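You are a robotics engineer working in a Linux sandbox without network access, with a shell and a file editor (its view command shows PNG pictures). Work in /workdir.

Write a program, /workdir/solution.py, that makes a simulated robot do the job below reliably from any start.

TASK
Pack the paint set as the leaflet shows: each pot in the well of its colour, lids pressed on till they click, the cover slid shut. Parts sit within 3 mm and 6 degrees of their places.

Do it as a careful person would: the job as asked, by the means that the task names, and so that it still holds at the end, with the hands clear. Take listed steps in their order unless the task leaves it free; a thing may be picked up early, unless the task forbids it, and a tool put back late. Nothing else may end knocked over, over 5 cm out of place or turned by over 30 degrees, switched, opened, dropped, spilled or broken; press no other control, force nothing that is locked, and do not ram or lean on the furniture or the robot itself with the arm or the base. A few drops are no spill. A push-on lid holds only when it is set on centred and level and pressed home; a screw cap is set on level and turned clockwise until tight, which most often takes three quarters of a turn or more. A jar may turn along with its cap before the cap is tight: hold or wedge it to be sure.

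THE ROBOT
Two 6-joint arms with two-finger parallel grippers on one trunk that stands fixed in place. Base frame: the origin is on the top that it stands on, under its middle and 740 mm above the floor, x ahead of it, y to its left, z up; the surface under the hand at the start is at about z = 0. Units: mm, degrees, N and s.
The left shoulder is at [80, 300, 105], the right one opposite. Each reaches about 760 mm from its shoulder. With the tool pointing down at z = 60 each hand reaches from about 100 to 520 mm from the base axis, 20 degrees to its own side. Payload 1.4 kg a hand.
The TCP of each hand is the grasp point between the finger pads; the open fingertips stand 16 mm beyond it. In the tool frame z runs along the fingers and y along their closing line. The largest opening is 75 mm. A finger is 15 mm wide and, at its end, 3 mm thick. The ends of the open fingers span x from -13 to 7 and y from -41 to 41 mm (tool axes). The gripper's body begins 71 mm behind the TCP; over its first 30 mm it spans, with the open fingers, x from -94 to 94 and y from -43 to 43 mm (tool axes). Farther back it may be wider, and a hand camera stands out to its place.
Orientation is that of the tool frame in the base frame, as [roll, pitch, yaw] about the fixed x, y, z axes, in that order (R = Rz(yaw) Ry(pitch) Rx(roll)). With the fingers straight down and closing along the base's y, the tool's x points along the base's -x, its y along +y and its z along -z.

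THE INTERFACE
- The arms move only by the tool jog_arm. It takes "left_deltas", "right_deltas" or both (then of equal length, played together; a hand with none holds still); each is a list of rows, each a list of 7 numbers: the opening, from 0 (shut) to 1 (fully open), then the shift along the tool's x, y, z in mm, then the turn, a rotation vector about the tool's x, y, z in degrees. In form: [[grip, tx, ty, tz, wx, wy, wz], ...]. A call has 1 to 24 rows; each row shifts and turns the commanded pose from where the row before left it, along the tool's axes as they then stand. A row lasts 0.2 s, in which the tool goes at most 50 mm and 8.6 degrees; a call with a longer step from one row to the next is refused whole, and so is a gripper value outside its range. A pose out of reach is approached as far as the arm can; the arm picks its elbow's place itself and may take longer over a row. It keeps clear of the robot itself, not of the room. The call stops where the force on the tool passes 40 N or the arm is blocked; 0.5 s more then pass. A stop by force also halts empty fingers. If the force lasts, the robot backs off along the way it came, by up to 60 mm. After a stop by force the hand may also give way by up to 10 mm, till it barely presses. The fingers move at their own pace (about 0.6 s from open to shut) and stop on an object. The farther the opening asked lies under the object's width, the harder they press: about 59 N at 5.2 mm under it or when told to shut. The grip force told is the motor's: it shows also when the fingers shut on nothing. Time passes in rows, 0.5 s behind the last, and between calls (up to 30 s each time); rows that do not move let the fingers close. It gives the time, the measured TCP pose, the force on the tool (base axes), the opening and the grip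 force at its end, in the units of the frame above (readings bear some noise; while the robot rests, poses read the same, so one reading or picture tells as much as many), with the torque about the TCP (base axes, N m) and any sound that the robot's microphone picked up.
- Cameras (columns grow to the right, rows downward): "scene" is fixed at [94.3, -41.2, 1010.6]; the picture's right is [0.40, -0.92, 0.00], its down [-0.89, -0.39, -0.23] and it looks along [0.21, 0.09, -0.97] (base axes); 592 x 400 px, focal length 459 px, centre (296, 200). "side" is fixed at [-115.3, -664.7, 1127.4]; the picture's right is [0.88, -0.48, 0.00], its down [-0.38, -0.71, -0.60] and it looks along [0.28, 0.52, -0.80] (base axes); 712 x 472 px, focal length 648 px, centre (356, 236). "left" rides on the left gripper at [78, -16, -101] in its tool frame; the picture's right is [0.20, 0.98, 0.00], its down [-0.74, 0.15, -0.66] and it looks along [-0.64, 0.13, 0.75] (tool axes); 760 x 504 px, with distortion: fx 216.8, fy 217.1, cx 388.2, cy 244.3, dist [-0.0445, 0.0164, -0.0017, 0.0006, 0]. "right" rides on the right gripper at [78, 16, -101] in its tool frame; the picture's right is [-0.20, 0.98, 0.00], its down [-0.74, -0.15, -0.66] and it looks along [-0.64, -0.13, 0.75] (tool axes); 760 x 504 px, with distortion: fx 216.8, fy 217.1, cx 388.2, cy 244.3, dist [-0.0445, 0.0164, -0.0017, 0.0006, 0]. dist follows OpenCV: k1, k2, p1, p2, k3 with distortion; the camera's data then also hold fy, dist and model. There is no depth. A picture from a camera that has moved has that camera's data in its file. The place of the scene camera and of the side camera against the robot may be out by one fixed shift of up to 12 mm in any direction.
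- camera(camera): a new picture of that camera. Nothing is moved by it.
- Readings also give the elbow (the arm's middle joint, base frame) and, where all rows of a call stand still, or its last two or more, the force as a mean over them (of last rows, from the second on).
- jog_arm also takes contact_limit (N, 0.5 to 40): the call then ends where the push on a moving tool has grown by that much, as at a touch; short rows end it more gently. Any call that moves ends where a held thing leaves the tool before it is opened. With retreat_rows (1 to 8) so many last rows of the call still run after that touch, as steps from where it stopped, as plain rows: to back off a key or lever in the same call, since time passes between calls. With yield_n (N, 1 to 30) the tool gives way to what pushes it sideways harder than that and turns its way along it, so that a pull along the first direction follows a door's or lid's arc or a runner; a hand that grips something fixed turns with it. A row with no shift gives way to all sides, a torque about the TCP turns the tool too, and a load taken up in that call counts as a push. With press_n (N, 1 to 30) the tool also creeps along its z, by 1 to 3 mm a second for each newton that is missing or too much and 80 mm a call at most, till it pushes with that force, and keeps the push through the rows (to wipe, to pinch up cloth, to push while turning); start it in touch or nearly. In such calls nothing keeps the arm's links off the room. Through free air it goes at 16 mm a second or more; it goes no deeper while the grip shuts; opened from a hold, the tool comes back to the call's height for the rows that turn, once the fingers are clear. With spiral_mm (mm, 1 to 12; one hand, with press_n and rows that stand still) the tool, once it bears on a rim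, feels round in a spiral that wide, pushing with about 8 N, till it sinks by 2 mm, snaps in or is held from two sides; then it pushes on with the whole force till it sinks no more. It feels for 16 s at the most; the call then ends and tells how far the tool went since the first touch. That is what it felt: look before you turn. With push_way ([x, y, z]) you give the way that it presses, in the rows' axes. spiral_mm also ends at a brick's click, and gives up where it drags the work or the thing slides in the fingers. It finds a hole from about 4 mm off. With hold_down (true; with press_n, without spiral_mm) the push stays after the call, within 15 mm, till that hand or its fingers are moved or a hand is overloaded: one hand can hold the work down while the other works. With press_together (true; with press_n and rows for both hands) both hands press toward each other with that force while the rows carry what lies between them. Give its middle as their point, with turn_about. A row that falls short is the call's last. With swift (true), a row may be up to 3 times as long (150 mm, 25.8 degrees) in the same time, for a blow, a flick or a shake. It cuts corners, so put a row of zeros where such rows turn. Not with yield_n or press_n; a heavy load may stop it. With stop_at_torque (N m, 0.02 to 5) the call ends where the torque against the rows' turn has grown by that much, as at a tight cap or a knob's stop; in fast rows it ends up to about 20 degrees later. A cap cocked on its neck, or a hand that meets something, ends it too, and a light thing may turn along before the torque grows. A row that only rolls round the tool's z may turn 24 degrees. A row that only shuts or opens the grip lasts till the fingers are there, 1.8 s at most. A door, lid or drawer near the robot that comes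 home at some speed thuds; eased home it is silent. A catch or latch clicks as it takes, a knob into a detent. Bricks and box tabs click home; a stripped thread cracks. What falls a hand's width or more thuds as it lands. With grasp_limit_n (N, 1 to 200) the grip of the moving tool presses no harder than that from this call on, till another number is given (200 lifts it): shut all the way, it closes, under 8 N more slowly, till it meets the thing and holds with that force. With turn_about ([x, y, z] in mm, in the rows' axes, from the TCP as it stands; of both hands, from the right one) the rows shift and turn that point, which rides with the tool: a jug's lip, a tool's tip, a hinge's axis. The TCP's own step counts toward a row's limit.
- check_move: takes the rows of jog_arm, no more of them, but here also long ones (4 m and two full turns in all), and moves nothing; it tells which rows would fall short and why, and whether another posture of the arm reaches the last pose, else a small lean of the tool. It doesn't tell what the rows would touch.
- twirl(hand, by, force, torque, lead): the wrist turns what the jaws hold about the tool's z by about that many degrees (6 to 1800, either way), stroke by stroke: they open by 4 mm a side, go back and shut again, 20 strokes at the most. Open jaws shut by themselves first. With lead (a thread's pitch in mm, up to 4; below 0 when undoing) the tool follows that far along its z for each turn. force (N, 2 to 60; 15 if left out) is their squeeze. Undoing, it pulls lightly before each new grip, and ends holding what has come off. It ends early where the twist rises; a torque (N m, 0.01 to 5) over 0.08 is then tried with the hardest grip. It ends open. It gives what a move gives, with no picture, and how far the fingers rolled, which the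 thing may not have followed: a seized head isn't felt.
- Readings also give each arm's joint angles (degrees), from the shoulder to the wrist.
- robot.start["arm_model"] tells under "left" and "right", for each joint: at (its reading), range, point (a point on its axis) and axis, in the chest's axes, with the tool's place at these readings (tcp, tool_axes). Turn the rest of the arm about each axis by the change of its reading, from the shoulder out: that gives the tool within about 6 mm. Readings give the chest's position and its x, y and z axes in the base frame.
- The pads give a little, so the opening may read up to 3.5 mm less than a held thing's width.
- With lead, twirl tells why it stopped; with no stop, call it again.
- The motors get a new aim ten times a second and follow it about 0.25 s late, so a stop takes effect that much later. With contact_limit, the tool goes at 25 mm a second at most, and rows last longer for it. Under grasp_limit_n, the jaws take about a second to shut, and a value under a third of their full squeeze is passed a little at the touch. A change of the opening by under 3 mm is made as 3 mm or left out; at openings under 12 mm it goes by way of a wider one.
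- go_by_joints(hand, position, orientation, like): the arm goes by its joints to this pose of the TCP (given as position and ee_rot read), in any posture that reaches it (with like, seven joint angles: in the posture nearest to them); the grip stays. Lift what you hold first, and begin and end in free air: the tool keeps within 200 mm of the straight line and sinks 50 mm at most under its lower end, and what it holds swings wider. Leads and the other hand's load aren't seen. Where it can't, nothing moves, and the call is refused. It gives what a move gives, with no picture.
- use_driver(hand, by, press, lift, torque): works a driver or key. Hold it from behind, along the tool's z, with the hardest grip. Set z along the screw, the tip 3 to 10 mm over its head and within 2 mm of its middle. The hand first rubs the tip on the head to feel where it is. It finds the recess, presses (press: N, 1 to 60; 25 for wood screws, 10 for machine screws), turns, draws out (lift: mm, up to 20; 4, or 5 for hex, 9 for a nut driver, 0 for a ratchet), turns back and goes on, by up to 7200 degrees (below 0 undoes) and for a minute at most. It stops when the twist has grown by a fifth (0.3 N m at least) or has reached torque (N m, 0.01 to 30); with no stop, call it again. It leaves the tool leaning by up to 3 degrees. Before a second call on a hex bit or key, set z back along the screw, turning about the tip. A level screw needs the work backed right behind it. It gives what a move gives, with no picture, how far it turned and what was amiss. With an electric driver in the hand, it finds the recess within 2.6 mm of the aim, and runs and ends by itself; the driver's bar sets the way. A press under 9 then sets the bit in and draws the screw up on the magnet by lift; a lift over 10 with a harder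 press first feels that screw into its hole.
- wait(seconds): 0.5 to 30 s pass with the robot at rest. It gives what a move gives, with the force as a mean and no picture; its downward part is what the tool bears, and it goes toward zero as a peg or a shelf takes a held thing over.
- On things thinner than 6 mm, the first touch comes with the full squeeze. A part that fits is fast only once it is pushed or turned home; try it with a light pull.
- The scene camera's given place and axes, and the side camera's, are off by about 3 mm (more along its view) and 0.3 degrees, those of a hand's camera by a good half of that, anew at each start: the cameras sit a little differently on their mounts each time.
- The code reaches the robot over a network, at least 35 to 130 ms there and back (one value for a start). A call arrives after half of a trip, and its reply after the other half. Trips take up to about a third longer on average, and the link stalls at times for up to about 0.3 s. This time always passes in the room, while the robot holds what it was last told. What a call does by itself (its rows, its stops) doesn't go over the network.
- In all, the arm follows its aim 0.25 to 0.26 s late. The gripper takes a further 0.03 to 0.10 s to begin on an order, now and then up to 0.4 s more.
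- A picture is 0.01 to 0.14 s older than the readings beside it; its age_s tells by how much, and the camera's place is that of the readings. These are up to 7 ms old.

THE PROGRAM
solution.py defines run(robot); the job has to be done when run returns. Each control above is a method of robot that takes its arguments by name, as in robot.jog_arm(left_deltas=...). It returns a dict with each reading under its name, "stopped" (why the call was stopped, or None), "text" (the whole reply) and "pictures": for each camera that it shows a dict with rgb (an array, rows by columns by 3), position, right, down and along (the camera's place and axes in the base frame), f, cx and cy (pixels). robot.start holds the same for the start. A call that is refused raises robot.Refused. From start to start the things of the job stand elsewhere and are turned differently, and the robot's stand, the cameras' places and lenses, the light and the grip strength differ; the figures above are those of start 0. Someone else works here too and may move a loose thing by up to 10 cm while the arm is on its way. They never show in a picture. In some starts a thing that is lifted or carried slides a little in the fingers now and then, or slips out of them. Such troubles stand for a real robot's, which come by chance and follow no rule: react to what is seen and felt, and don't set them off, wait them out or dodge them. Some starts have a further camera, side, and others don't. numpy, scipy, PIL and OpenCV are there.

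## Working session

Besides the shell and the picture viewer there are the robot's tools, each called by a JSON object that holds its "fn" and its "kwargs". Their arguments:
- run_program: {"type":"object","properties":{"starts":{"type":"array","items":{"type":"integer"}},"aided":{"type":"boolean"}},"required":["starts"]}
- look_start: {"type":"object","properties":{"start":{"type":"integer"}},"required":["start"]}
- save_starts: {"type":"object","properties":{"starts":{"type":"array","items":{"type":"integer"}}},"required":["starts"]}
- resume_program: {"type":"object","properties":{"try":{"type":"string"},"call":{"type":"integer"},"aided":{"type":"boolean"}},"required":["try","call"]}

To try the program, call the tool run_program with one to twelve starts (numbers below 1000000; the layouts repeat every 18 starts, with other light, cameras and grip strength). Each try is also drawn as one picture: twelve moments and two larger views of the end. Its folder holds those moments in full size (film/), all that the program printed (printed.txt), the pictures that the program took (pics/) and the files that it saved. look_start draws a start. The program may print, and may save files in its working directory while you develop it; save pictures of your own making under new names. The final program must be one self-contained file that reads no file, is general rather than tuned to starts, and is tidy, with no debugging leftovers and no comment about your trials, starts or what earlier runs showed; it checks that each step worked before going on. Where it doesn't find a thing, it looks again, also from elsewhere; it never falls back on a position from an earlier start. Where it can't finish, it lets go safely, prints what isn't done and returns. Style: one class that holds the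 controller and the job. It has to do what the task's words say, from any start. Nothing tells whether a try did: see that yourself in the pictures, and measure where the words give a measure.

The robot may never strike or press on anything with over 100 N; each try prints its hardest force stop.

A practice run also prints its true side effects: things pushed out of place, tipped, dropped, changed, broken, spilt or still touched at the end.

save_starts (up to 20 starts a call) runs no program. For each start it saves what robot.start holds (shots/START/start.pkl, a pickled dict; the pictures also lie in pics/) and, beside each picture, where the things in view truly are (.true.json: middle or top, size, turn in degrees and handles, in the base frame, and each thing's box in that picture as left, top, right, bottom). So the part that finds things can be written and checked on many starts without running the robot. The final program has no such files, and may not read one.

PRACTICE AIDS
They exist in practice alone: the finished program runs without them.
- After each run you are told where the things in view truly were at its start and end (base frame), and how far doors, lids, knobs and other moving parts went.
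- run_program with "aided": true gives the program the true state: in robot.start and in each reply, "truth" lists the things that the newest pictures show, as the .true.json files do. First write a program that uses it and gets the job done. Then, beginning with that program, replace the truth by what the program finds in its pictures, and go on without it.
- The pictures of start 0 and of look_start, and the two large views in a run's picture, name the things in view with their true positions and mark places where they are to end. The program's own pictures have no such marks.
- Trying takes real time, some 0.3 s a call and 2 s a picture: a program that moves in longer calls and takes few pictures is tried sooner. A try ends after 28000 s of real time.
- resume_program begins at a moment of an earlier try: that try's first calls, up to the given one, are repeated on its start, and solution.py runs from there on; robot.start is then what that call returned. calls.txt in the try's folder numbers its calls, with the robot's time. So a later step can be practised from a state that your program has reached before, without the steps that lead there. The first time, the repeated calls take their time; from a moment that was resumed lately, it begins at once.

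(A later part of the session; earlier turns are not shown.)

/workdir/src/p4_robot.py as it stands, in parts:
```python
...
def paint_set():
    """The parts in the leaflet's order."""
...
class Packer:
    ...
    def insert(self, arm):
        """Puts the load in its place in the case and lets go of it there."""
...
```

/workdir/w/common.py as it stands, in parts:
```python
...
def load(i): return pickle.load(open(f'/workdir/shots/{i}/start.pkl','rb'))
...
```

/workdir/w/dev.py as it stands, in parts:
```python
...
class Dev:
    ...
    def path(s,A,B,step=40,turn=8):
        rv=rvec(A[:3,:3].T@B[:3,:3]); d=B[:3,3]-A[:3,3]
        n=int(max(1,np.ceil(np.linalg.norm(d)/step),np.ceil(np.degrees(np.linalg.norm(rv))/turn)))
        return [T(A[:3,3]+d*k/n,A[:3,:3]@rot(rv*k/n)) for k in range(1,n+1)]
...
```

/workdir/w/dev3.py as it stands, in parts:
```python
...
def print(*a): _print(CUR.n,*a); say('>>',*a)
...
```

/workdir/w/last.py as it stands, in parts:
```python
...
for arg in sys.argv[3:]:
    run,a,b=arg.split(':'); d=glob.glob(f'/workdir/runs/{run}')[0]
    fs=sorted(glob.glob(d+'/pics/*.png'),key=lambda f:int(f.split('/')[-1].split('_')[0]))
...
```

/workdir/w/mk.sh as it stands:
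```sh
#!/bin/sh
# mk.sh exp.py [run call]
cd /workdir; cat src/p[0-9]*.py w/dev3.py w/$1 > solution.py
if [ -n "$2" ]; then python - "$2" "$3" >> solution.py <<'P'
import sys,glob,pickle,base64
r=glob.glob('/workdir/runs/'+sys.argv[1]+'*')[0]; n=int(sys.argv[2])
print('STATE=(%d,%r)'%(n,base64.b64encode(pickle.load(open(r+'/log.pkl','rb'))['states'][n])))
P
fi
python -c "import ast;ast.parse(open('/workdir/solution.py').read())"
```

View /workdir/w/m.png

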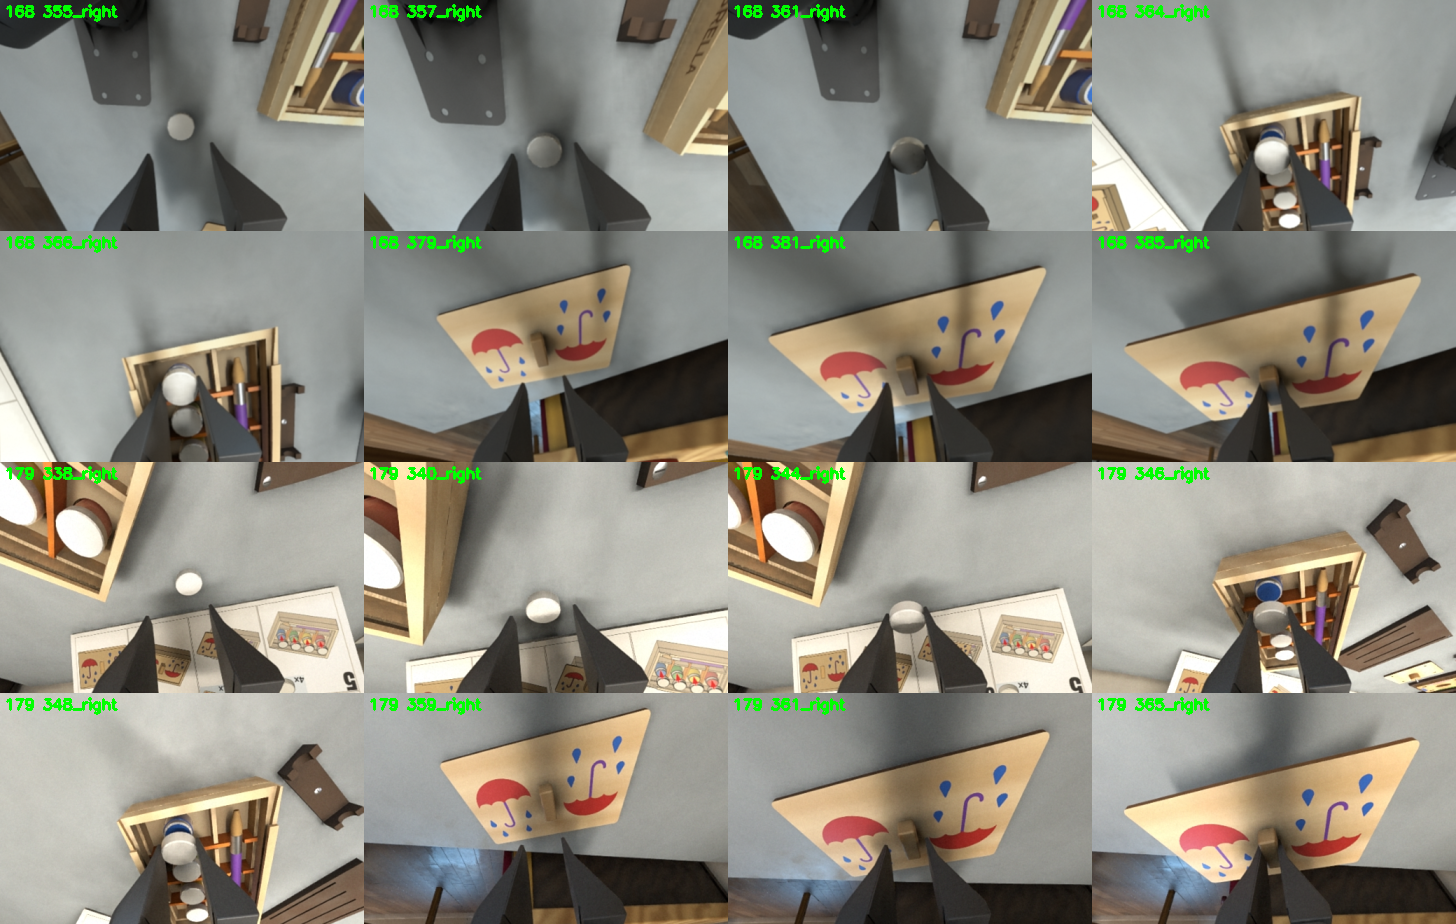

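```bash
cd /workdir && cp solution.py w/final_046.py && for s in 168 170 173 176; do echo $s; cat runs/046_start$s/printed.txt; grep -n go_by_joints runs/046_start$s/calls.txt | tr '\n' ';'; echo; ls runs/046_start$s/pics | grep png | sort -n | tr '\n' ' ' | sed 's/.png//g; s/_right/r/g; s/_left/l/g; s/_scene/S/g' | cut -c 300-; echo; done; tail -42 runs/046_start168/calls.txt | tr '\n' ';'
```

```text
168
lid of the blue pot: the lid of the blue pot is not where it was
The paint set is packed.
1:1 0.8 s go_by_joints;2:2 1.6 s go_by_joints;291:291 467.8 s go_by_joints;
172r 176r 182r 184r 188r 191r 193r 197r 203r 205r 209r 212r 214r 216r 221r 223r 228r 230r 232r 239r 244r 247r 251r 253r 255r 257r 263r 265r 269r 271r 273r 284r 286r 290r 293r 295r 305r 308r 312r 314r 316r 318r 329r 335S 336l 337r 340S 341l 342r 345S 346l 347r 355r 357r 361r 364r 366r 379r 381r 385r 387r 389r 392r 394r 399r 401r 

170
lid of the red pot: the right arm stopped short (out of reach)
The paint set is packed.
1:1 0.9 s go_by_joints;2:2 1.8 s go_by_joints;266:266 444.8 s go_by_joints;
171l 174l 180l 182l 186l 189l 191l 193l 204r 206r 211r 213r 215r 217r 223r 225r 229r 231r 233r 235r 241r 243r 247r 249r 252r 256r 263r 265r 269r 277r 280r 284r 287r 289r 291r 293r 296r 301r 306r 309r 313r 321r 324r 328r 330r 332r 344r 346r 350r 352r 354r 356r 368r 370r 374r 376r 378r 389r 391r 395r 397r 399r 410r 412r 416r 418r 420r 422r 425r 430r 432r 

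173
cover: the cover cannot be brought over its place
The paint set is packed.
1:1 0.9 s go_by_joints;2:2 1.7 s go_by_joints;349:349 587.5 s go_by_joints;
183r 186r 189r 193r 199r 201r 205r 207r 209r 214r 219r 222r 226r 228r 230r 232r 238r 240r 244r 248r 250r 254r 260r 262r 266r 276r 278r 282r 285r 288r 290r 295r 297r 301r 303r 305r 316r 318r 322r 325r 327r 337r 339r 344r 346r 348r 359r 361r 365r 367r 369r 382r 384r 388r 390r 402r 404r 408r 410r 412r 415r 417r 422r 424r 

176
lid of the blue pot: something holds the right arm back
The paint set is packed.
1:1 0.9 s go_by_joints;2:2 1.7 s go_by_joints;330:330 553.8 s go_by_joints;
174r 179r 184r 186r 191r 193r 195r 197r 199r 202r 204r 206r 211r 214r 218r 227r 229r 233r 236r 239r 241r 247r 249r 254r 256r 258r 260r 267r 269r 273r 275r 277r 279r 286r 288r 292r 296r 298r 308r 310r 315r 317r 319r 330r 332r 336r 338r 340r 342r 353r 355r 359r 368r 373r 375r 379r 383r 385r 387r 397r 399r 404r 406r 408r 410r 412r 417r 419r 

322 543.4 s jog_arm;323 543.5 s camera;324 545.9 s jog_arm;325 546.0 s camera;326 548.0 s jog_arm;327 552.6 s jog_arm;328 553.8 s jog_arm;329 554.8 s jog_arm;330 555.8 s jog_arm;331 556.8 s jog_arm;332 557.8 s jog_arm;333 558.8 s jog_arm;334 560.2 s jog_arm;335 565.7 s jog_arm;336 569.3 s jog_arm;337 569.4 s camera;338 571.3 s jog_arm;339 571.4 s camera;340 572.7 s jog_arm;341 573.7 s jog_arm;342 575.7 s jog_arm;343 575.8 s camera;344 580.9 s jog_arm;345 581.0 s camera;346 583.1 s jog_arm;347 583.2 s camera;348 587.5 s jog_arm;349 587.6 s camera;350 591.3 s jog_arm;351 591.4 s camera;352 593.2 s jog_arm;353 594.2 s jog_arm;354 595.2 s jog_arm;355 598.2 s jog_arm;356 598.3 s camera;357 601.7 s jog_arm;358 601.8 s camera;359 603.4 s jog_arm;360 604.4 s jog_arm;361 605.8 s jog_arm;362 607.4 s jog_arm;363 611.8 s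 jog_arm;
```

```bash
cd /workdir && cat > w/pn.py <<'EOF'
import sys,glob,cv2,numpy as np
# pn.py scale cols run:n1,n2 ...  (picture file numbers)
ims=[]; s=float(sys.argv[1]); cols=int(sys.argv[2])
for arg in sys.argv[3:]:
    run,ns=arg.split(':'); d=f'/workdir/runs/{run}'
    for n in ns.split(','):
        f=glob.glob(d+'/pics/%03d_*.png'%int(n))[0]
        im=cv2.imread(f); im=cv2.resize(im,(520,330)) if 'scene' in f or 'side' in f else im[0:330,130:650].copy()
        im=cv2.resize(im,None,fx=s,fy=s,interpolation=cv2.INTER_AREA); cv2.putText(im,d[-3:]+' '+f.split('/')[-1][:-4],(4,16),0,.5,(0,255,0),2); ims.append(im)
while len(ims)%cols: ims.append(0*ims[0])
cv2.imwrite('/workdir/w/m.png',np.vstack([np.hstack(ims[i:i+cols]) for i in range(0,len(ims),cols)]))
EOF
python w/pn.py 0.7 4 046_start170:269,277,280,284,287,289,291,293 046_start173:382,384,388,390,402,404,408,410 046_start176:353,355,359,368,373,375,379,383; sed -n 255,272p runs/046_start170/calls.txt | tr '\n' ';'; echo; sed -n 322,338p runs/046_start176/calls.txt | tr '\n' ';'
```

```text
255 425.6 s jog_arm;256 425.7 s camera;257 428.1 s jog_arm;258 428.3 s camera;259 429.7 s jog_arm;260 430.8 s jog_arm;261 432.2 s jog_arm;262 440.5 s jog_arm;263 440.6 s camera;264 441.9 s jog_arm;265 443.9 s jog_arm;266 444.8 s go_by_joints;267 450.2 s jog_arm;268 450.3 s camera;269 452.2 s jog_arm;270 452.3 s camera;271 453.7 s jog_arm;272 455.9 s jog_arm;
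322 539.1 s jog_arm;323 540.0 s jog_arm;324 541.8 s jog_arm;325 543.6 s jog_arm;326 548.5 s jog_arm;327 548.6 s camera;328 550.6 s jog_arm;329 552.9 s jog_arm;330 553.8 s go_by_joints;331 557.2 s jog_arm;332 557.3 s camera;333 559.1 s jog_arm;334 559.3 s camera;335 560.6 s jog_arm;336 562.7 s jog_arm;337 564.8 s jog_arm;338 564.9 s camera;
```

View /workdir/w/m.png

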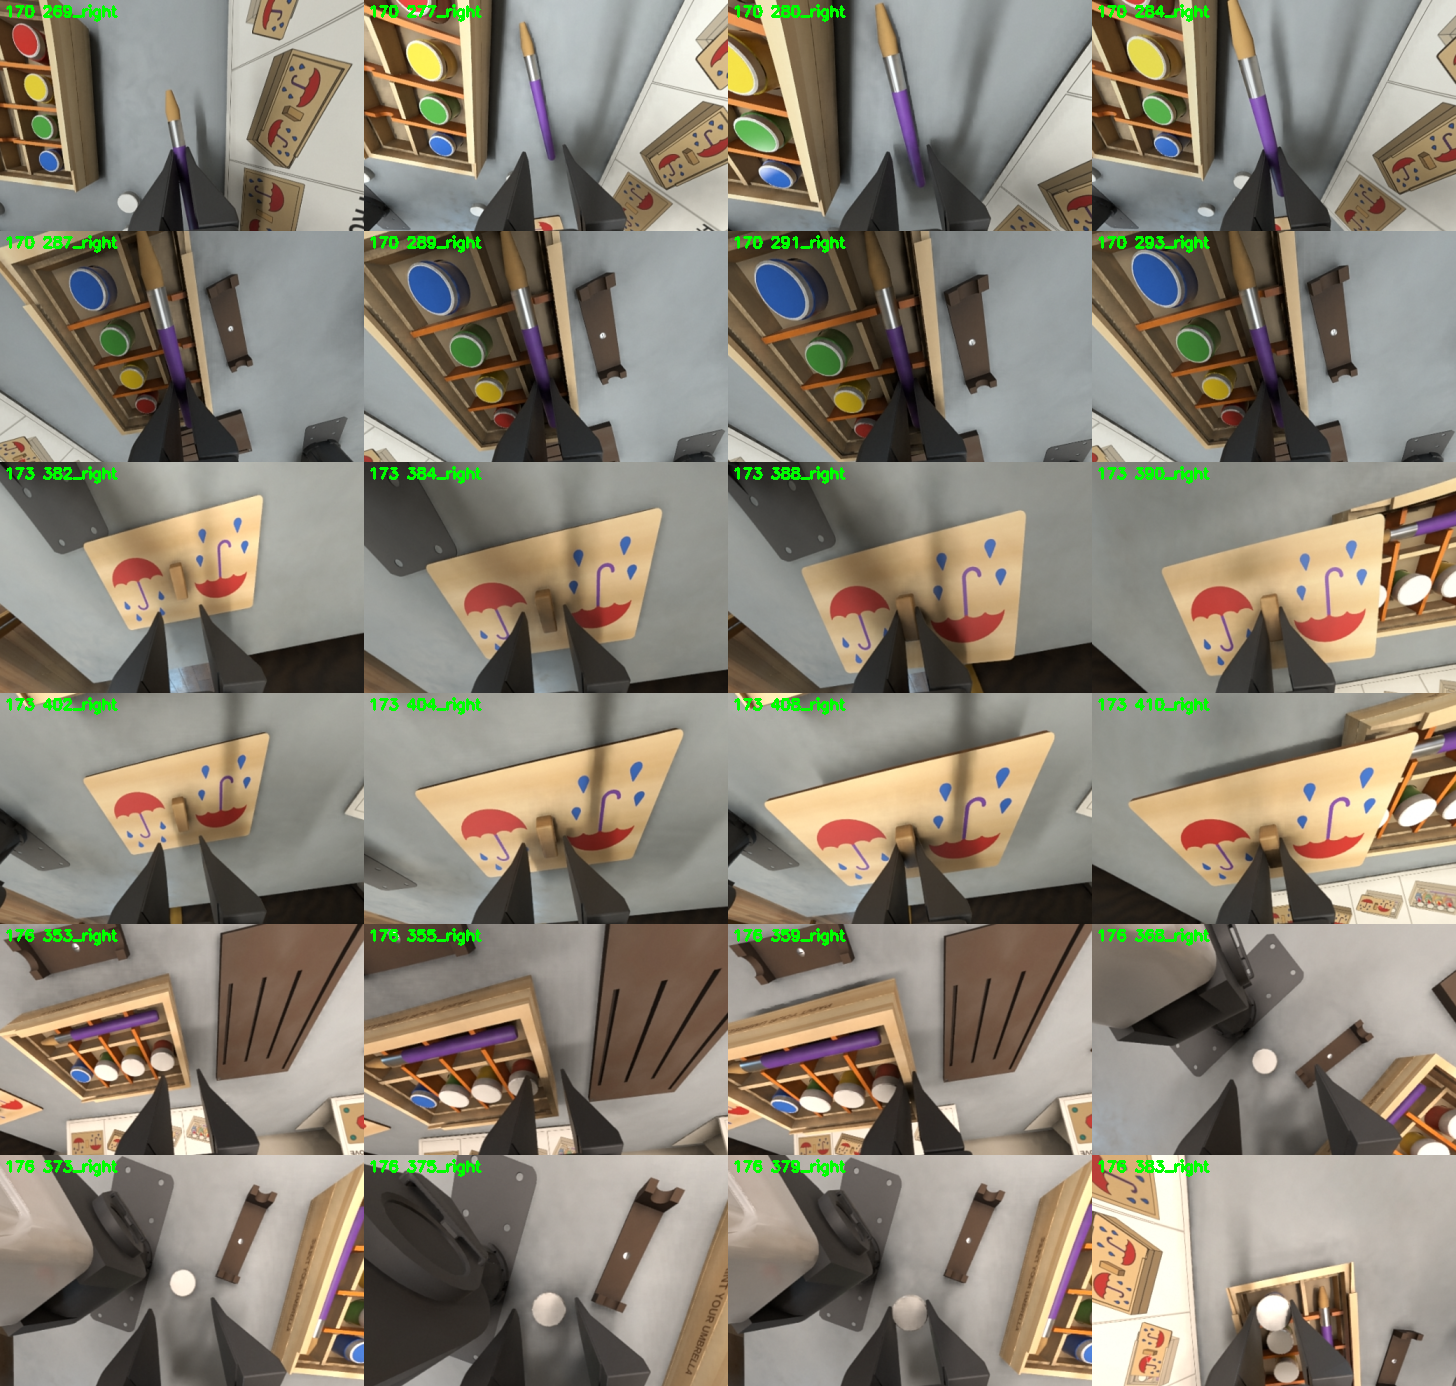

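```bash
cd /workdir && cat > solution.py <<'EOF'
def run(robot):
    print("\n".join(l for l in robot.start["text"].split("\n") if not l.startswith(("left_", "chest"))))
    robot.camera(camera="scene")
    robot.camera(camera="right")
EOF
```

```text
(no output)
```

{"fn": "resume_program", "kwargs": {"try": "046_start168", "call": 336}}

```text
start 168: the program ran to its end; ended at 570 s after 2 calls; force stops 0; side effects: none; picture: runs/047_start168/film.png
truly, at the start (base frame, mm): paint case middle [288.0, -302.0, 26.0], turned -91.0 degrees; long divider middle [300.0, -38.0, 14.0], turned 0.0 degrees; short divider middle [300.0, -73.0, 14.0], turned 0.0 degrees; short divider middle [300.0, -108.0, 14.0], turned 0.0 degrees; short divider middle [300.0, -143.0, 14.0], turned 0.0 degrees; paint pot middle [479.0, -265.0, 16.0], turned -109.0 degrees; paint pot middle [147.0, -170.0, 16.0], turned -117.0 degrees; paint pot middle [404.0, -336.0, 16.0], turned 164.0 degrees; paint pot middle [473.0, -417.0, 16.0], turned 148.0 degrees; chunky brush middle [245.0, -469.0, 6.0], turned -3.0 degrees; sliding cover middle [265.0, -677.0, 10.0], turned -13.0 degrees; pot lid middle [131.0, -420.0, 6.0], turned -77.0 degrees; pot lid middle [415.0, -223.0, 6.0], turned 128.0 degrees; pot lid middle [558.0, -533.0, 6.0], turned 134.0 degrees; pot lid middle [311.0, -541.0, 6.0], turned 79.0 degrees; night light base middle [300.0, 335.0, 9.0], turned -90.0 degrees
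truly, at the end (base frame, mm): paint case middle [286.0, -303.0, 26.0], turned -91.0 degrees; long divider middle [270.0, -303.0, 21.0], turned 89.0 degrees; short divider middle [286.0, -260.0, 21.0], turned -1.0 degrees; short divider middle [286.0, -303.0, 21.0], turned -1.0 degrees; short divider middle [285.0, -346.0, 21.0], turned -1.0 degrees; paint pot middle [307.0, -239.0, 20.0], turned -19.0 degrees; paint pot middle [306.0, -282.0, 20.0], turned -43.0 degrees; paint pot middle [306.0, -324.0, 20.0], turned 75.0 degrees; paint pot middle [306.0, -368.0, 20.0], turned 77.0 degrees; chunky brush middle [249.0, -302.0, 29.0], turned -91.0 degrees; sliding cover middle [265.0, -677.0, 10.0], turned -13.0 degrees; pot lid middle [306.0, -368.0, 35.0], turned 88.0 degrees; pot lid middle [306.0, -324.0, 35.0], turned 23.0 degrees; pot lid middle [306.0, -282.0, 35.0], turned 60.0 degrees; pot lid middle [307.0, -239.0, 35.0], turned 48.0 degrees; large raindrop piece middle [247.0, -855.0, 141.0], turned -105.0 degrees
clock: 569.3
right_position: [271.5, -653.7, 88.8]
right_ee_rot: [-177.5, 17.4, 78.8]
right_force: [-1.8, 3.5, -0.5]
right_wrist_torque: [0.0, 0.0, 0.07]
right_grip_width: 34.1
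right_gripper_force: 0.2
right_joint angles: [-57.6, 28.2, 0.0, 76.5, 64.1, 103.8, 42.6]
right_elbow: [137.9, -422.0, 338.0]
right joints allow a turn about the tool's z of: [70.0, -170.0]
```

{"fn": "resume_program", "kwargs": {"try": "046_start176", "call": 328}}

```text
start 176: the program ran to its end; ended at 551 s after 2 calls; force stops 0; side effects: paints case is still touched; picture: runs/048_start176/film.png
truly, at the start (base frame, mm): paint case middle [296.0, -247.0, 26.0], turned -89.0 degrees; long divider middle [300.0, 12.0, 14.0], turned 0.0 degrees; short divider middle [300.0, -23.0, 14.0], turned 0.0 degrees; short divider middle [300.0, -58.0, 14.0], turned 0.0 degrees; short divider middle [300.0, -93.0, 14.0], turned 0.0 degrees; paint pot middle [123.0, -526.0, 16.0], turned 76.0 degrees; paint pot middle [424.0, -176.0, 16.0], turned -169.0 degrees; paint pot middle [131.0, -401.0, 16.0], turned 7.0 degrees; paint pot middle [245.0, -391.0, 16.0], turned 179.0 degrees; chunky brush middle [118.0, -127.0, 6.0], turned -112.0 degrees; sliding cover middle [386.0, -612.0, 10.0], turned -77.0 degrees; pot lid middle [141.0, -306.0, 6.0], turned 113.0 degrees; pot lid middle [132.0, -184.0, 6.0], turned -63.0 degrees; pot lid middle [329.0, -436.0, 6.0], turned -47.0 degrees; pot lid middle [409.0, -268.0, 6.0], turned 24.0 degrees; roof plate middle [325.0, 205.0, 15.0], turned -90.0 degrees
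truly, at the end (base frame, mm): paint case middle [332.0, -250.0, 26.0], turned -75.0 degrees; long divider middle [317.0, -255.0, 21.0], turned 105.0 degrees; short divider middle [321.0, -209.0, 21.0], turned 15.0 degrees; short divider middle [332.0, -250.0, 21.0], turned 15.0 degrees; short divider middle [343.0, -292.0, 21.0], turned 15.0 degrees; paint pot middle [335.0, -183.0, 20.0], turned -96.0 degrees; paint pot middle [346.0, -225.0, 20.0], turned -77.0 degrees; paint pot middle [358.0, -266.0, 20.0], turned 126.0 degrees; paint pot middle [368.0, -308.0, 20.0], turned 149.0 degrees; chunky brush middle [296.0, -260.0, 29.0], turned -75.0 degrees; sliding cover middle [386.0, -612.0, 10.0], turned -77.0 degrees; pot lid middle [141.0, -306.0, 6.0], turned 113.0 degrees; pot lid middle [358.0, -266.0, 35.0], turned 27.0 degrees; pot lid middle [335.0, -183.0, 35.0], turned 91.0 degrees; pot lid middle [346.0, -225.0, 35.0], turned 130.0 degrees; leaflet middle [581.0, -286.0, 133.0], turned -90.0 degrees
clock: 550.6
right_position: [160.2, -297.3, 53.3]
right_ee_rot: [178.4, -32.3, 151.4]
right_force: [-2.0, -12.1, 30.0]
right_wrist_torque: [-0.44, -3.75, -1.3]
right_grip_width: 73.9
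right_gripper_force: 0.1
right_joint angles: [-16.6, 4.9, 0.0, 131.1, 75.4, 82.0, 10.3]
right_elbow: [100.9, -311.9, 368.0]
right joints allow a turn about the tool's z of: [40.0, -10.0]
```

{"fn": "resume_program", "kwargs": {"try": "046_start170", "call": 264}}

```text
start 170: the program ran to its end; ended at 442 s after 2 calls; force stops 0; side effects: none; picture: runs/049_start170/film.png
truly, at the start (base frame, mm): paint case middle [286.0, -56.0, 26.0], turned -101.0 degrees; long divider middle [300.0, 212.0, 14.0], turned 0.0 degrees; short divider middle [300.0, 177.0, 14.0], turned 0.0 degrees; short divider middle [300.0, 142.0, 14.0], turned 0.0 degrees; short divider middle [300.0, 107.0, 14.0], turned 0.0 degrees; paint pot middle [102.0, -99.0, 16.0], turned -176.0 degrees; paint pot middle [412.0, -121.0, 16.0], turned 178.0 degrees; paint pot middle [417.0, 4.0, 16.0], turned -148.0 degrees; paint pot middle [195.0, -209.0, 16.0], turned 85.0 degrees; chunky brush middle [468.0, -132.0, 6.0], turned 95.0 degrees; sliding cover middle [428.0, -420.0, 10.0], turned -74.0 degrees; pot lid middle [374.0, -207.0, 6.0], turned 65.0 degrees; pot lid middle [114.0, -205.0, 6.0], turned 104.0 degrees; pot lid middle [291.0, -296.0, 6.0], turned 172.0 degrees; pot lid middle [365.0, -267.0, 6.0], turned -111.0 degrees; roof plate middle [325.0, 405.0, 15.0], turned -90.0 degrees
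truly, at the end (base frame, mm): paint case middle [288.0, -61.0, 26.0], turned -102.0 degrees; long divider middle [272.0, -58.0, 21.0], turned -102.0 degrees; short divider middle [296.0, -19.0, 21.0], turned -12.0 degrees; short divider middle [287.0, -61.0, 21.0], turned -12.0 degrees; short divider middle [278.0, -103.0, 21.0], turned -12.0 degrees; paint pot middle [320.0, -2.0, 20.0], turned 172.0 degrees; paint pot middle [312.0, -44.0, 20.0], turned -135.0 degrees; paint pot middle [302.0, -86.0, 20.0], turned -114.0 degrees; paint pot middle [294.0, -128.0, 20.0], turned 164.0 degrees; chunky brush middle [251.0, -54.0, 29.0], turned -102.0 degrees; sliding cover middle [428.0, -420.0, 10.0], turned -74.0 degrees; pot lid middle [374.0, -207.0, 6.0], turned 65.0 degrees; pot lid middle [114.0, -205.0, 6.0], turned 104.0 degrees; pot lid middle [291.0, -296.0, 6.0], turned 172.0 degrees; pot lid middle [365.0, -267.0, 6.0], turned -111.0 degrees; battery light middle [205.0, 460.0, 21.0], turned -90.0 degrees
clock: 441.9
right_position: [127.3, -197.6, 61.2]
right_ee_rot: [-178.4, -17.5, 164.9]
right_force: [0.7, -1.3, 1.8]
right_wrist_torque: [-0.02, 0.07, 0.02]
right_grip_width: 74.8
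right_gripper_force: 0.0
right_joint angles: [27.8, -13.6, 0.0, 136.7, 71.0, 79.3, 41.3]
right_elbow: [23.1, -320.0, 361.9]
right hand out of reach, approached as far as the arm can: row 2 (row 2: the arm would meet the robot's body; short by 7.0 mm and 0.0 degrees)
right joints allow a turn about the tool's z of: [0.0, -50.0]
```

```bash
cd /workdir && cp w/final_046.py solution.py && md5sum solution.py && ls runs | tail -3 && ls runs/047*/pics runs/048*/pics runs/049*/pics
```

```text
e509066e327404a29dcf0aeb3e498579  solution.py
047_start168
048_start176
049_start170
runs/047_start168/pics:
381_scene.json
381_scene.png
382_right.json
382_right.png

runs/048_start176/pics:
372_scene.json
372_scene.png
373_right.json
373_right.png

runs/049_start170/pics:
304_scene.json
304_scene.png
305_right.json
305_right.png
```

```bash
cd /workdir && sh w/mk.sh none.py
```

```text
(no output)
```

{"fn": "run_program", "kwargs": {"starts": [176]}}

```text
start 176: the program ran to its end; ended at 542 s after 320 calls; force stops 7, the hardest at 44 N; side effects: none; picture: runs/050_start176/film.png
truly, at the start (base frame, mm): paint case middle [296.0, -247.0, 26.0], turned -89.0 degrees; long divider middle [300.0, 12.0, 14.0], turned 0.0 degrees; short divider middle [300.0, -23.0, 14.0], turned 0.0 degrees; short divider middle [300.0, -58.0, 14.0], turned 0.0 degrees; short divider middle [300.0, -93.0, 14.0], turned 0.0 degrees; paint pot middle [123.0, -526.0, 16.0], turned 76.0 degrees; paint pot middle [424.0, -176.0, 16.0], turned -169.0 degrees; paint pot middle [131.0, -401.0, 16.0], turned 7.0 degrees; paint pot middle [245.0, -391.0, 16.0], turned 179.0 degrees; chunky brush middle [118.0, -127.0, 6.0], turned -112.0 degrees; sliding cover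 middle [386.0, -612.0, 10.0], turned -77.0 degrees; pot lid middle [141.0, -306.0, 6.0], turned 113.0 degrees; pot lid middle [132.0, -184.0, 6.0], turned -63.0 degrees; pot lid middle [329.0, -436.0, 6.0], turned -47.0 degrees; pot lid middle [409.0, -268.0, 6.0], turned 24.0 degrees; roof plate middle [325.0, 205.0, 15.0], turned -90.0 degrees
truly, at the end (base frame, mm): paint case middle [308.0, -225.0, 26.0], turned -90.0 degrees; long divider middle [292.0, -225.0, 21.0], turned 90.0 degrees; short divider middle [308.0, -182.0, 21.0], turned 0.0 degrees; short divider middle [308.0, -225.0, 21.0], turned 0.0 degrees; short divider middle [308.0, -268.0, 21.0], turned 0.0 degrees; paint pot middle [328.0, -160.0, 20.0], turned -102.0 degrees; paint pot middle [327.0, -204.0, 20.0], turned -95.0 degrees; paint pot middle [329.0, -247.0, 20.0], turned 168.0 degrees; paint pot middle [329.0, -289.0, 20.0], turned -60.0 degrees; chunky brush middle [271.0, -226.0, 29.0], turned -90.0 degrees; sliding cover middle [386.0, -612.0, 10.0], turned -77.0 degrees; pot lid middle [158.0, -253.0, 6.0], turned 163.0 degrees; pot lid middle [329.0, -247.0, 35.0], turned 13.0 degrees; pot lid middle [328.0, -160.0, 35.0], turned -92.0 degrees; pot lid middle [327.0, -204.0, 35.0], turned 131.0 degrees; leaflet middle [581.0, -286.0, 133.0], turned -90.0 degrees
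313 lid of the blue pot: the lid of the blue pot is not in the fingers
314 lid of the blue pot: the right arm stopped short (stopped in row 5 (right hand): the force on the tool passed its limit at 42 N (the readings are from after the stop); the commanded pose is now the measured one)
315 lid of the blue pot: the right arm stopped short (stopped in row 4 (right hand): the force on the tool passed its limit at 44 N (the readings are from after the stop); the commanded pose is now the measured one)
316 lid of the blue pot: the right arm stopped short (stopped in row 4 (right hand): the force on the tool passed its limit at 44 N (the readings are from after the stop); the commanded pose is now the measured one)
317 lid of the blue pot: the right arm stopped short (stopped in row 4 (right hand): the force on the tool passed its limit at 44 N (the readings are from after the stop); the commanded pose is now the measured one)
318 lid of the blue pot: the right arm stopped short (stopped in row 4 (right hand): the force on the tool passed its limit at 44 N (the readings are from after the stop); the commanded pose is now the measured one)
319 lid of the blue pot: the right arm stopped short (stopped in row 4 (right hand): the force on the tool passed its limit at 43 N (the readings are from after the stop); the commanded pose is now the measured one)
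320 lid of the blue pot: the right arm stopped short (stopped in row 4 (right hand): the force on the tool passed its limit at 44 N (the readings are from after the stop); the commanded pose is now the measured one)
320 Not done: lid of the blue pot, cover
320 real 563
```

```bash
cd /workdir && cp w/final_046.py solution.py; d=$(ls -d runs/*_start176 | tail -1); echo $d; awk '/# mark lid of the blue/{p=1} /# mark cover/{p=0} p' $d/dev.txt | cut -c1-220; grep "==\|calibrated" $d/dev.txt | cut -c1-200
```

```text
runs/050_start176
306 # mark lid of the blue pot
306 == lid of the blue pot right lean -16 hold 1 val 0.01 from [ 130 -301    0    0] goal None case [ 307 -223    0  -90]
309   spot lid of the blue pot OK 66 0.86 [ 9.9  5.  -0.9 -1.1 -1.3  0. ] z -0.9
311   spot lid of the blue pot OK 72 0.88 [-0.5  0.6  0.8  0.8  0.9  0. ] z -0.1
313 >> lid of the blue pot: the lid of the blue pot is not in the fingers
314   !! jog_arm stopped in row 5 (right hand): the force on the tool passed its limit at 42 N (the readings are from after the stop); the commanded pose is now the measured one None ['stops so far: 1, the hardest at 42 
314 >> lid of the blue pot: the right arm stopped short (stopped in row 5 (right hand): the force on the tool passed its limit at 42 N (the readings are from after the stop); the commanded pose is now the measured one)
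315   !! jog_arm stopped in row 4 (right hand): the force on the tool passed its limit at 44 N (the readings are from after the stop); the commanded pose is now the measured one None ['stops so far: 2, the hardest at 44 
315 >> lid of the blue pot: the right arm stopped short (stopped in row 4 (right hand): the force on the tool passed its limit at 44 N (the readings are from after the stop); the commanded pose is now the measured one)
316   !! jog_arm stopped in row 4 (right hand): the force on the tool passed its limit at 44 N (the readings are from after the stop); the commanded pose is now the measured one None ['stops so far: 3, the hardest at 44 
316 >> lid of the blue pot: the right arm stopped short (stopped in row 4 (right hand): the force on the tool passed its limit at 44 N (the readings are from after the stop); the commanded pose is now the measured one)
317   !! jog_arm stopped in row 4 (right hand): the force on the tool passed its limit at 44 N (the readings are from after the stop); the commanded pose is now the measured one None ['stops so far: 4, the hardest at 44 
317 >> lid of the blue pot: the right arm stopped short (stopped in row 4 (right hand): the force on the tool passed its limit at 44 N (the readings are from after the stop); the commanded pose is now the measured one)
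318   !! jog_arm stopped in row 4 (right hand): the force on the tool passed its limit at 44 N (the readings are from after the stop); the commanded pose is now the measured one None ['stops so far: 5, the hardest at 44 
318 >> lid of the blue pot: the right arm stopped short (stopped in row 4 (right hand): the force on the tool passed its limit at 44 N (the readings are from after the stop); the commanded pose is now the measured one)
319   !! jog_arm stopped in row 4 (right hand): the force on the tool passed its limit at 43 N (the readings are from after the stop); the commanded pose is now the measured one None ['stops so far: 6, the hardest at 44 
319 >> lid of the blue pot: the right arm stopped short (stopped in row 4 (right hand): the force on the tool passed its limit at 43 N (the readings are from after the stop); the commanded pose is now the measured one)
320   !! jog_arm stopped in row 4 (right hand): the force on the tool passed its limit at 44 N (the readings are from after the stop); the commanded pose is now the measured one None ['stops so far: 7, the hardest at 44 
320 >> lid of the blue pot: the right arm stopped short (stopped in row 4 (right hand): the force on the tool passed its limit at 44 N (the readings are from after the stop); the commanded pose is now the measured one)
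320 >> Not done: lid of the blue pot, cover
320 >> real 563
42 calibrated right [ 0.  -0.7  0.3 -0.6 -0.3 -2.1] [-0.6  1.2  0.7] [  77.5   15.9 -100.6] 7
45 == long divider right lean 12 hold 0 val 0.91 from [300  14   3   0] goal None case [ 312 -220    0  -90]
68 == short divider 1 right lean 12 hold 0 val 0.91 from [301 -21   3   0] goal None case [ 311 -220   -1  -90]
92 == short divider 2 right lean 12 hold 0 val 0.92 from [301 -56   3   0] goal None case [ 310 -223   -1  -90]
116 == short divider 3 right lean 6 hold 0 val 0.94 from [301 -91   3   0] goal None case [ 309 -223   -1  -89]
136 == red pot right lean 24 hold 0 val 0.85 from [ 117 -511    0    0] goal None case [ 308 -224   -1  -90]
154 == yellow pot right lean 12 hold 0 val 0.96 from [ 425 -173    0    0] goal None case [ 307 -221    0  -89]
173 == green pot right lean -8 hold 0 val 0.31 from [ 123 -397    0    0] goal [ 200 -330    0   30] case [ 307 -221    0  -89]
187 == green pot right lean 12 hold 0 val 0.71 from [ 195 -330    0   30] goal None case [ 307 -221    0  -89]
205 == blue pot right lean 6 hold 0 val 0.87 from [ 237 -385    0    0] goal None case [ 308 -223    0  -90]
226 == brush right lean 0 hold 1 val 0.72 from [ 118 -124    0 -112] goal None case [ 307 -222   -1  -89]
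243 == lid of the red pot right lean 12 hold 0 val 0.96 from [ 331 -435    0    0] goal None case [ 308 -222    0  -90]
266 == lid of the yellow pot right lean 6 hold 0 val 0.96 from [ 412 -267    0    0] goal None case [ 308 -223    0  -90]
286 == lid of the green pot right lean 12 hold 0 val 0.84 from [ 133 -182    0    0] goal None case [ 307 -223    1  -89]
306 == lid of the blue pot right lean -16 hold 1 val 0.01 from [ 130 -301    0    0] goal None case [ 307 -223    0  -90]
```

View /workdir/runs/050_start176/film.png

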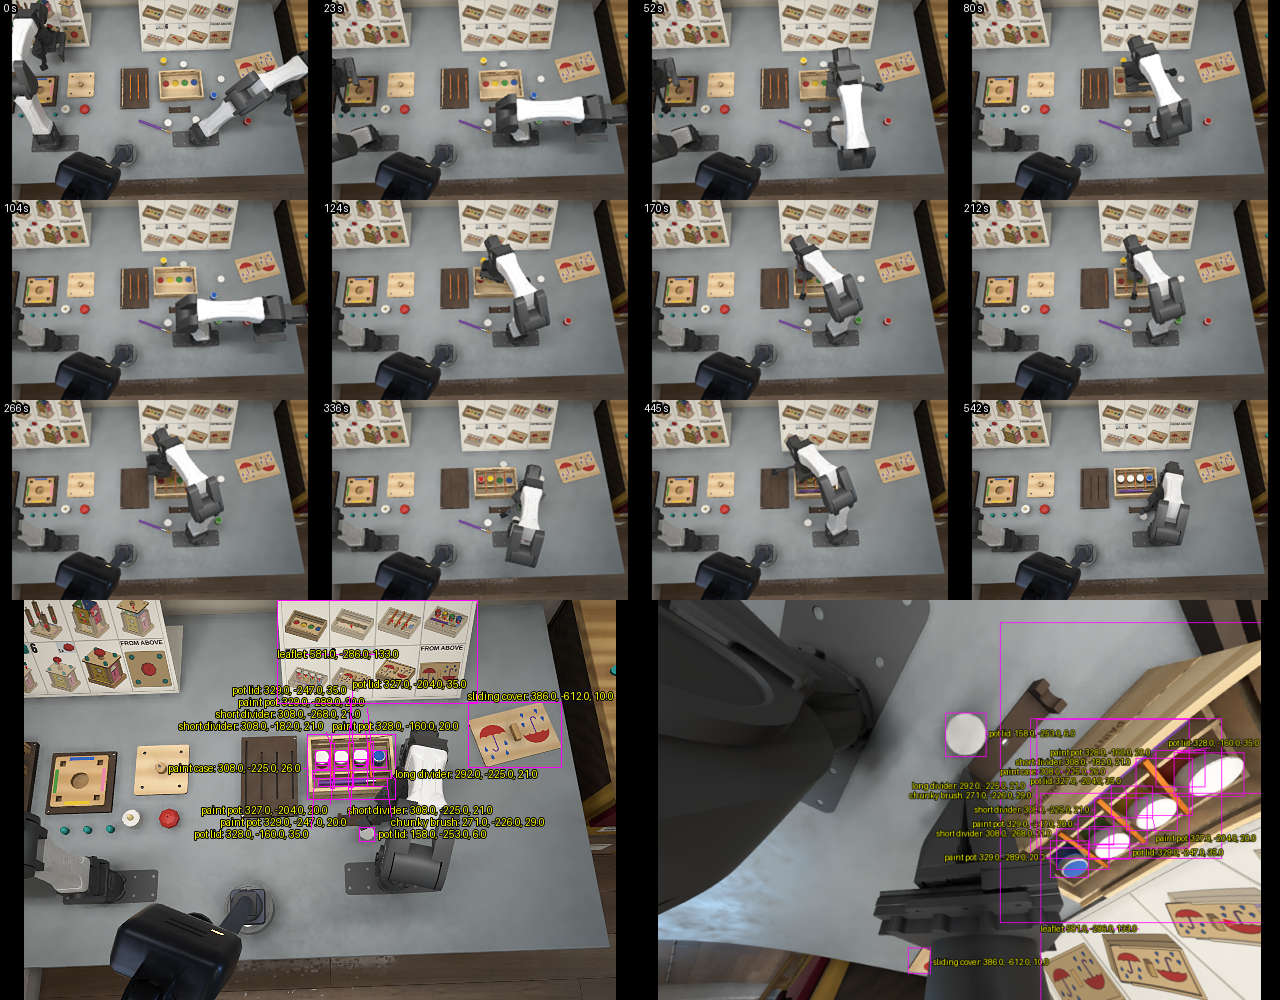

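```bash
cd /workdir && python - <<'EOF'
import sys; sys.path.insert(0,'w')
from lib import *
L=pickle.load(open('runs/050_start176/log.pkl','rb'))
for m in L['moves']:
    if m['n']>=306:
        r=m['r']; print(m['n'],'cmd',m['cmd'][:3,3].round(1),'pos',r['right_position'],r['right_ee_rot'],'F',r['right_force'],'T',r['right_wrist_torque'],'w',r['right_grip_width'],r['right_joint angles'])
EOF
for d in runs/*_start{14,32,50,68,86,104,122,140,158}; do [ -f $d/dev.txt ] && { echo $d; grep "==.*lid\|==.*case\|>>" $d/dev.txt | cut -c1-170 | grep -v "val 0.[6-9].*goal None"; }; done 2>/dev/null | tail -50
```

```text
306 cmd [ 332.3 -245.9   90.2] pos [331.6, -246.7, 84.0] [-179.5, 11.1, -87.2] F [-0.5, -0.1, -2.5] T [0.03, -0.06, -0.01] w 39.1 [13.4, 1.0, 0.0, 111.8, 64.6, 79.2, -79.1]
307 cmd [ 150.3 -299.6   86.2] pos [162.6, -302.1, 84.5] [179.6, -15.2, 143.6] F [5.0, 0.1, 0.6] T [-0.1, -0.13, 0.08] w 75.1 [-17.5, -15.0, 0.0, 131.3, 78.0, 84.7, 18.3]
308 cmd [ 150.3 -299.6   86.2] pos [156.8, -301.9, 84.7] [179.6, -16.1, 139.5] F [2.3, -0.2, 0.4] T [-0.04, -0.05, 0.05] w 75.1 [-20.2, -16.1, 0.0, 132.4, 78.7, 84.1, 19.6]
310 cmd [ 149.3 -293.2   27.4] pos [152.4, -294.6, 28.4] [-179.0, -16.0, 139.4] F [-0.3, -1.7, 0.3] T [0.07, 0.06, 0.07] w 75.1 [-17.2, -12.3, 0.0, 143.3, 64.2, 84.6, 22.5]
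312 cmd [ 150.  -292.3   17.4] pos [153.6, -293.2, 27.5] [179.3, -17.1, 139.1] F [-2.7, -1.5, 13.2] T [-0.12, -1.35, -0.28] w 74.5 [-18.6, -11.4, 0.0, 143.4, 63.8, 82.9, 21.5]
313 cmd [ 150.  -292.3   17.4] pos [169.5, -275.5, 25.9] [172.4, -18.3, 138.6] F [3.5, 3.9, 5.2] T [-0.1, -0.2, 0.1] w 10.4 [-18.0, -10.5, 0.0, 143.8, 60.7, 75.9, 22.8]
314 cmd [ 170.1 -276.1  101. ] pos [170.6, -274.2, 26.5] [172.5, -17.1, 140.3] F [0.2, 0.1, 0.0] T [0.04, -0.21, -0.08] w 10.4 [-16.4, -11.4, 0.0, 143.6, 60.5, 76.4, 22.9]
315 cmd [ 171.1 -274.7  101.7] pos [170.8, -274.4, 26.9] [172.5, -16.8, 140.3] F [-0.3, -3.0, 9.9] T [-0.31, 0.19, 0.17] w 10.1 [-16.3, -11.7, 0.0, 143.6, 60.5, 76.5, 23.0]
316 cmd [ 171.3 -274.9  102.1] pos [170.8, -274.6, 27.6] [172.7, -16.3, 140.6] F [-0.6, -1.7, 15.7] T [-0.34, 0.12, -0.02] w 10.1 [-15.8, -12.1, 0.0, 143.6, 60.7, 76.8, 23.2]
317 cmd [ 171.3 -275.1  102.8] pos [170.4, -274.5, 28.8] [173.3, -16.0, 140.6] F [-2.4, 1.3, -3.9] T [0.18, 0.07, 0.05] w 10.1 [-15.2, -12.5, 0.0, 143.4, 61.1, 77.4, 23.8]
318 cmd [ 170.8 -275.   104. ] pos [170.7, -274.6, 28.9] [173.7, -15.3, 140.9] F [-0.9, -0.4, 0.7] T [0.11, -0.24, -0.09] w 10.1 [-14.4, -13.0, 0.0, 143.4, 61.0, 78.0, 24.3]
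319 cmd [ 171.1 -275.1  104.1] pos [170.5, -274.5, 29.2] [174.1, -15.0, 141.1] F [0.5, 0.6, -0.3] T [-0.06, -0.19, 0.03] w 10.1 [-13.9, -13.2, 0.0, 143.3, 61.1, 78.4, 24.6]
320 cmd [ 170.9 -274.9  104.4] pos [175.9, -277.3, 36.0] [174.2, -13.0, 141.8] F [1.5, -2.3, 9.2] T [0.0, -0.07, 0.05] w 0.0 [-13.4, -14.5, 0.0, 141.7, 62.2, 79.3, 24.6]
323 >> real 48
runs/026_start68
323 >> real 87
runs/032_start86
208 == green pot right lean 0 hold 0 val 0.43 from [ 132 -401    0    0] goal None case [ 288 -248    0  -88]
325 >> lid of the blue pot: the lid of the blue pot is not where it was
373 >> lid of the blue pot: the lid of the blue pot is not where it was
420 >> lid of the blue pot: the lid of the blue pot is not where it was
467 >> lid of the blue pot: the lid of the blue pot is not where it was
511 == lid of the blue pot right lean 6 hold 0 val 0.59 from [232  60   0   0] goal None case [ 288 -248    0  -87]
515 >> lid of the blue pot: the lid of the blue pot is not where it was
520 >> Not done: lid of the blue pot, cover
520 >> real 1412
runs/033_start86
42 >> real 64
runs/034_start104
165 == green pot right lean 0 hold 0 val 0.42 from [ 130 -400    0    0] goal None case [ 289 -245    0  -87]
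264 == lid of the green pot right lean -24 hold 0 val 0.05 from [ 139 -304    0    0] goal None case [ 288 -245    0  -87]
330 >> The paint set is packed.
330 >> real 801
runs/040_start122
163 == green pot right lean 0 hold 0 val 0.47 from [ 132 -408    0    0] goal None case [ 292 -246    0  -87]
184 == blue pot right lean 0 hold 0 val 0.45 from [ 166 -346    2    0] goal None case [ 292 -248   -1  -88]
290 == lid of the blue pot right lean -24 hold 0 val 0.06 from [ 140 -311    0    0] goal None case [ 292 -247   -1  -88]
339 >> The paint set is packed.
339 >> real 779
runs/041_start140
69 >> long divider: the case is not where it was
148 == blue pot right lean 24 hold 0 val 0.74 from [ 246 -391    0    0] goal [ 235 -260    0  -15] case [ 363 -376    0 -164]
163 == case right lean 12 hold 1 val 0.87 from [ 363 -376    0 -164] goal [ 310 -400    0 -150] case [ 363 -376    0 -164]
181 >> long divider: the long divider cannot be seen between the fingers
185 >> long divider: the long divider is not where it was
258 == case right lean 18 hold 5 val 0.69 from [ 319 -406    0 -149] goal [ 185 -625    0 -165] case [ 319 -406    0 -149]
263 >> long divider: the case cannot be seen between the fingers
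265 == case right lean 30 hold 5 val 0.76 from [ 315 -407   10 -151] goal [ 185 -625    0 -165] case [ 315 -407   10 -151]
267 >> long divider: the case is not where it was
271 >> Not done: long divider, short divider 1, short divider 2, short divider 3, red pot, yellow pot, green pot, blue pot, brush, lid of the red pot, lid of the yellow p
271 >> real 1078
runs/042_start140
175 == green pot right lean 0 hold 0 val 0.44 from [ 131 -401    0    0] goal None case [ 293 -245   -1  -88]
292 == lid of the blue pot right lean -24 hold 0 val 0.06 from [ 137 -311    0    0] goal None case [ 294 -244    0  -88]
344 >> The paint set is packed.
344 >> real 872
runs/043_start158
171 == green pot right lean 0 hold 0 val 0.43 from [ 131 -399    0    0] goal None case [ 292 -245   -1  -88]
291 == case right lean 12 hold 5 val 0.90 from [ 292 -247   -1  -89] goal [ 310 -250    0  -90] case [ 292 -247   -1  -89]
305 == lid of the blue pot right lean -32 hold 0 val 0.06 from [ 136 -298    0    0] goal [ 200 -330    0  -90] case [ 309 -250    0  -90]
319 == lid of the blue pot right lean 18 hold 0 val 0.57 from [ 198 -326    0  -90] goal None case [ 309 -250    0  -90]
367 >> The paint set is packed.
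367 >> real 995
```

```bash
cd /workdir && cat w/lib.py | head -30; cat > w/off.py <<'EOF'
from lib import *
import re
parts={p.name:p for p in paint_set()}
out={}
for d in sorted(glob.glob('/workdir/runs/04[0-3]_*'))+['/workdir/runs/050_start176']:
    try: L=pickle.load(open(d+'/log.pkl','rb'))
    except Exception: continue
    M=L['moves']
    heads=[(int(l.split()[0]),l) for l in open(d+'/dev.txt') if ' == ' in l]
    for i,m in enumerate(M):
        if 'grasp_limit_n' in m['o']:
            h=[l for n,l in heads if n<m['n']][-1]
            kind=[k for k in ('lid','divider','pot','brush','cover','case') if k in h.split('lean')[0]][0]
            r=M[i-1]['r']; a=m['h']
            out.setdefault(kind,[]).append((*(np.array(r[a+'_position'])-M[i-1]['cmd'][:3,3]),r[a+'_force'][2],d[-12:],m['n']))
for k,v in out.items():
    a=np.array([x[:4] for x in v]); print(k,len(v),'xy',np.percentile(np.hypot(a[:,0],a[:,1]),[50,95,100]).round(1),'z',np.percentile(a[:,2],[0,50,95,100]).round(1),'Fz',np.percentile(a[:,3],[50,95,100]).round(1))
    for x in sorted(v,key=lambda x:-x[2])[:3]: print('   ',np.round(x[:4],1),x[4:])
EOF
cd w && python off.py
```

```text
import glob
for _f in sorted(glob.glob('/workdir/src/p[0-3]*.py')): exec(compile(open(_f).read(),_f,'exec'))
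from common import load,truth,save,pic,montage,crop,scatter,pickle
import time,sys
np.set_printoptions(suppress=True,linewidth=200,precision=2)
PAL=np.array([(128,128,128),(255,255,255),(0,0,0),(220,180,130),(90,55,30),(255,120,0),(230,0,0),(255,240,0),(0,200,0),(0,60,255),(170,0,220),(0,220,220),(60,0,60)],np.uint8)
def overlay(view,items,s=2,box=None,flip=True,rgb=None,gamma=1):
    im=np.clip(view.rgb if rgb is None else rgb,0,255); im=(255*(im/255.)**gamma).astype(np.uint8); P=[]
    for it in items:
        pts,_=visible_edges(view,it[0],it[1],it[2] if len(it)>2 else ()); P.append(project(view,apply(it[1],pts))[0])
    if box is None: box=(0,0,*view.size)
    elif np.isscalar(box):
        c=np.clip((np.vstack(P).min(0)+np.vstack(P).max(0))/2 if len(np.vstack(P)) else view.size/2,box/2,view.size-box/2).astype(int); box=(c[0]-box//2,c[1]-box//2,c[0]+box//2,c[1]+box//2)
    im=cv2.resize(im[box[1]:box[3],box[0]:box[2]],None,fx=s,fy=s,interpolation=cv2.INTER_CUBIC)
    for u,col in zip(P,[(255,0,255),(0,255,255),(0,255,0),(255,0,0)]*9):
        for a in u-box[:2]: cv2.circle(im,tuple((((a+.5)*s-.5)*16).round().astype(int)),14,col,-1,cv2.LINE_AA,4)
    return np.ascontiguousarray(im[::-1,::-1]) if flip else im
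def tpose(t): return at(t['centre'][0],t['centre'][1],t['foot_top_z'][0],t['yaw'])
import os
if os.path.exists('/workdir/w/m.png'): os.remove('/workdir/w/m.png')
def labels_at(v,p): return colours_at(v,p)[0]Traceback (most recent call last):
  File "/workdir/w/off.py", line 3, in <module>
    parts={p.name:p for p in paint_set()}
                             ^^^^^^^^^
NameError: name 'paint_set' is not defined
```

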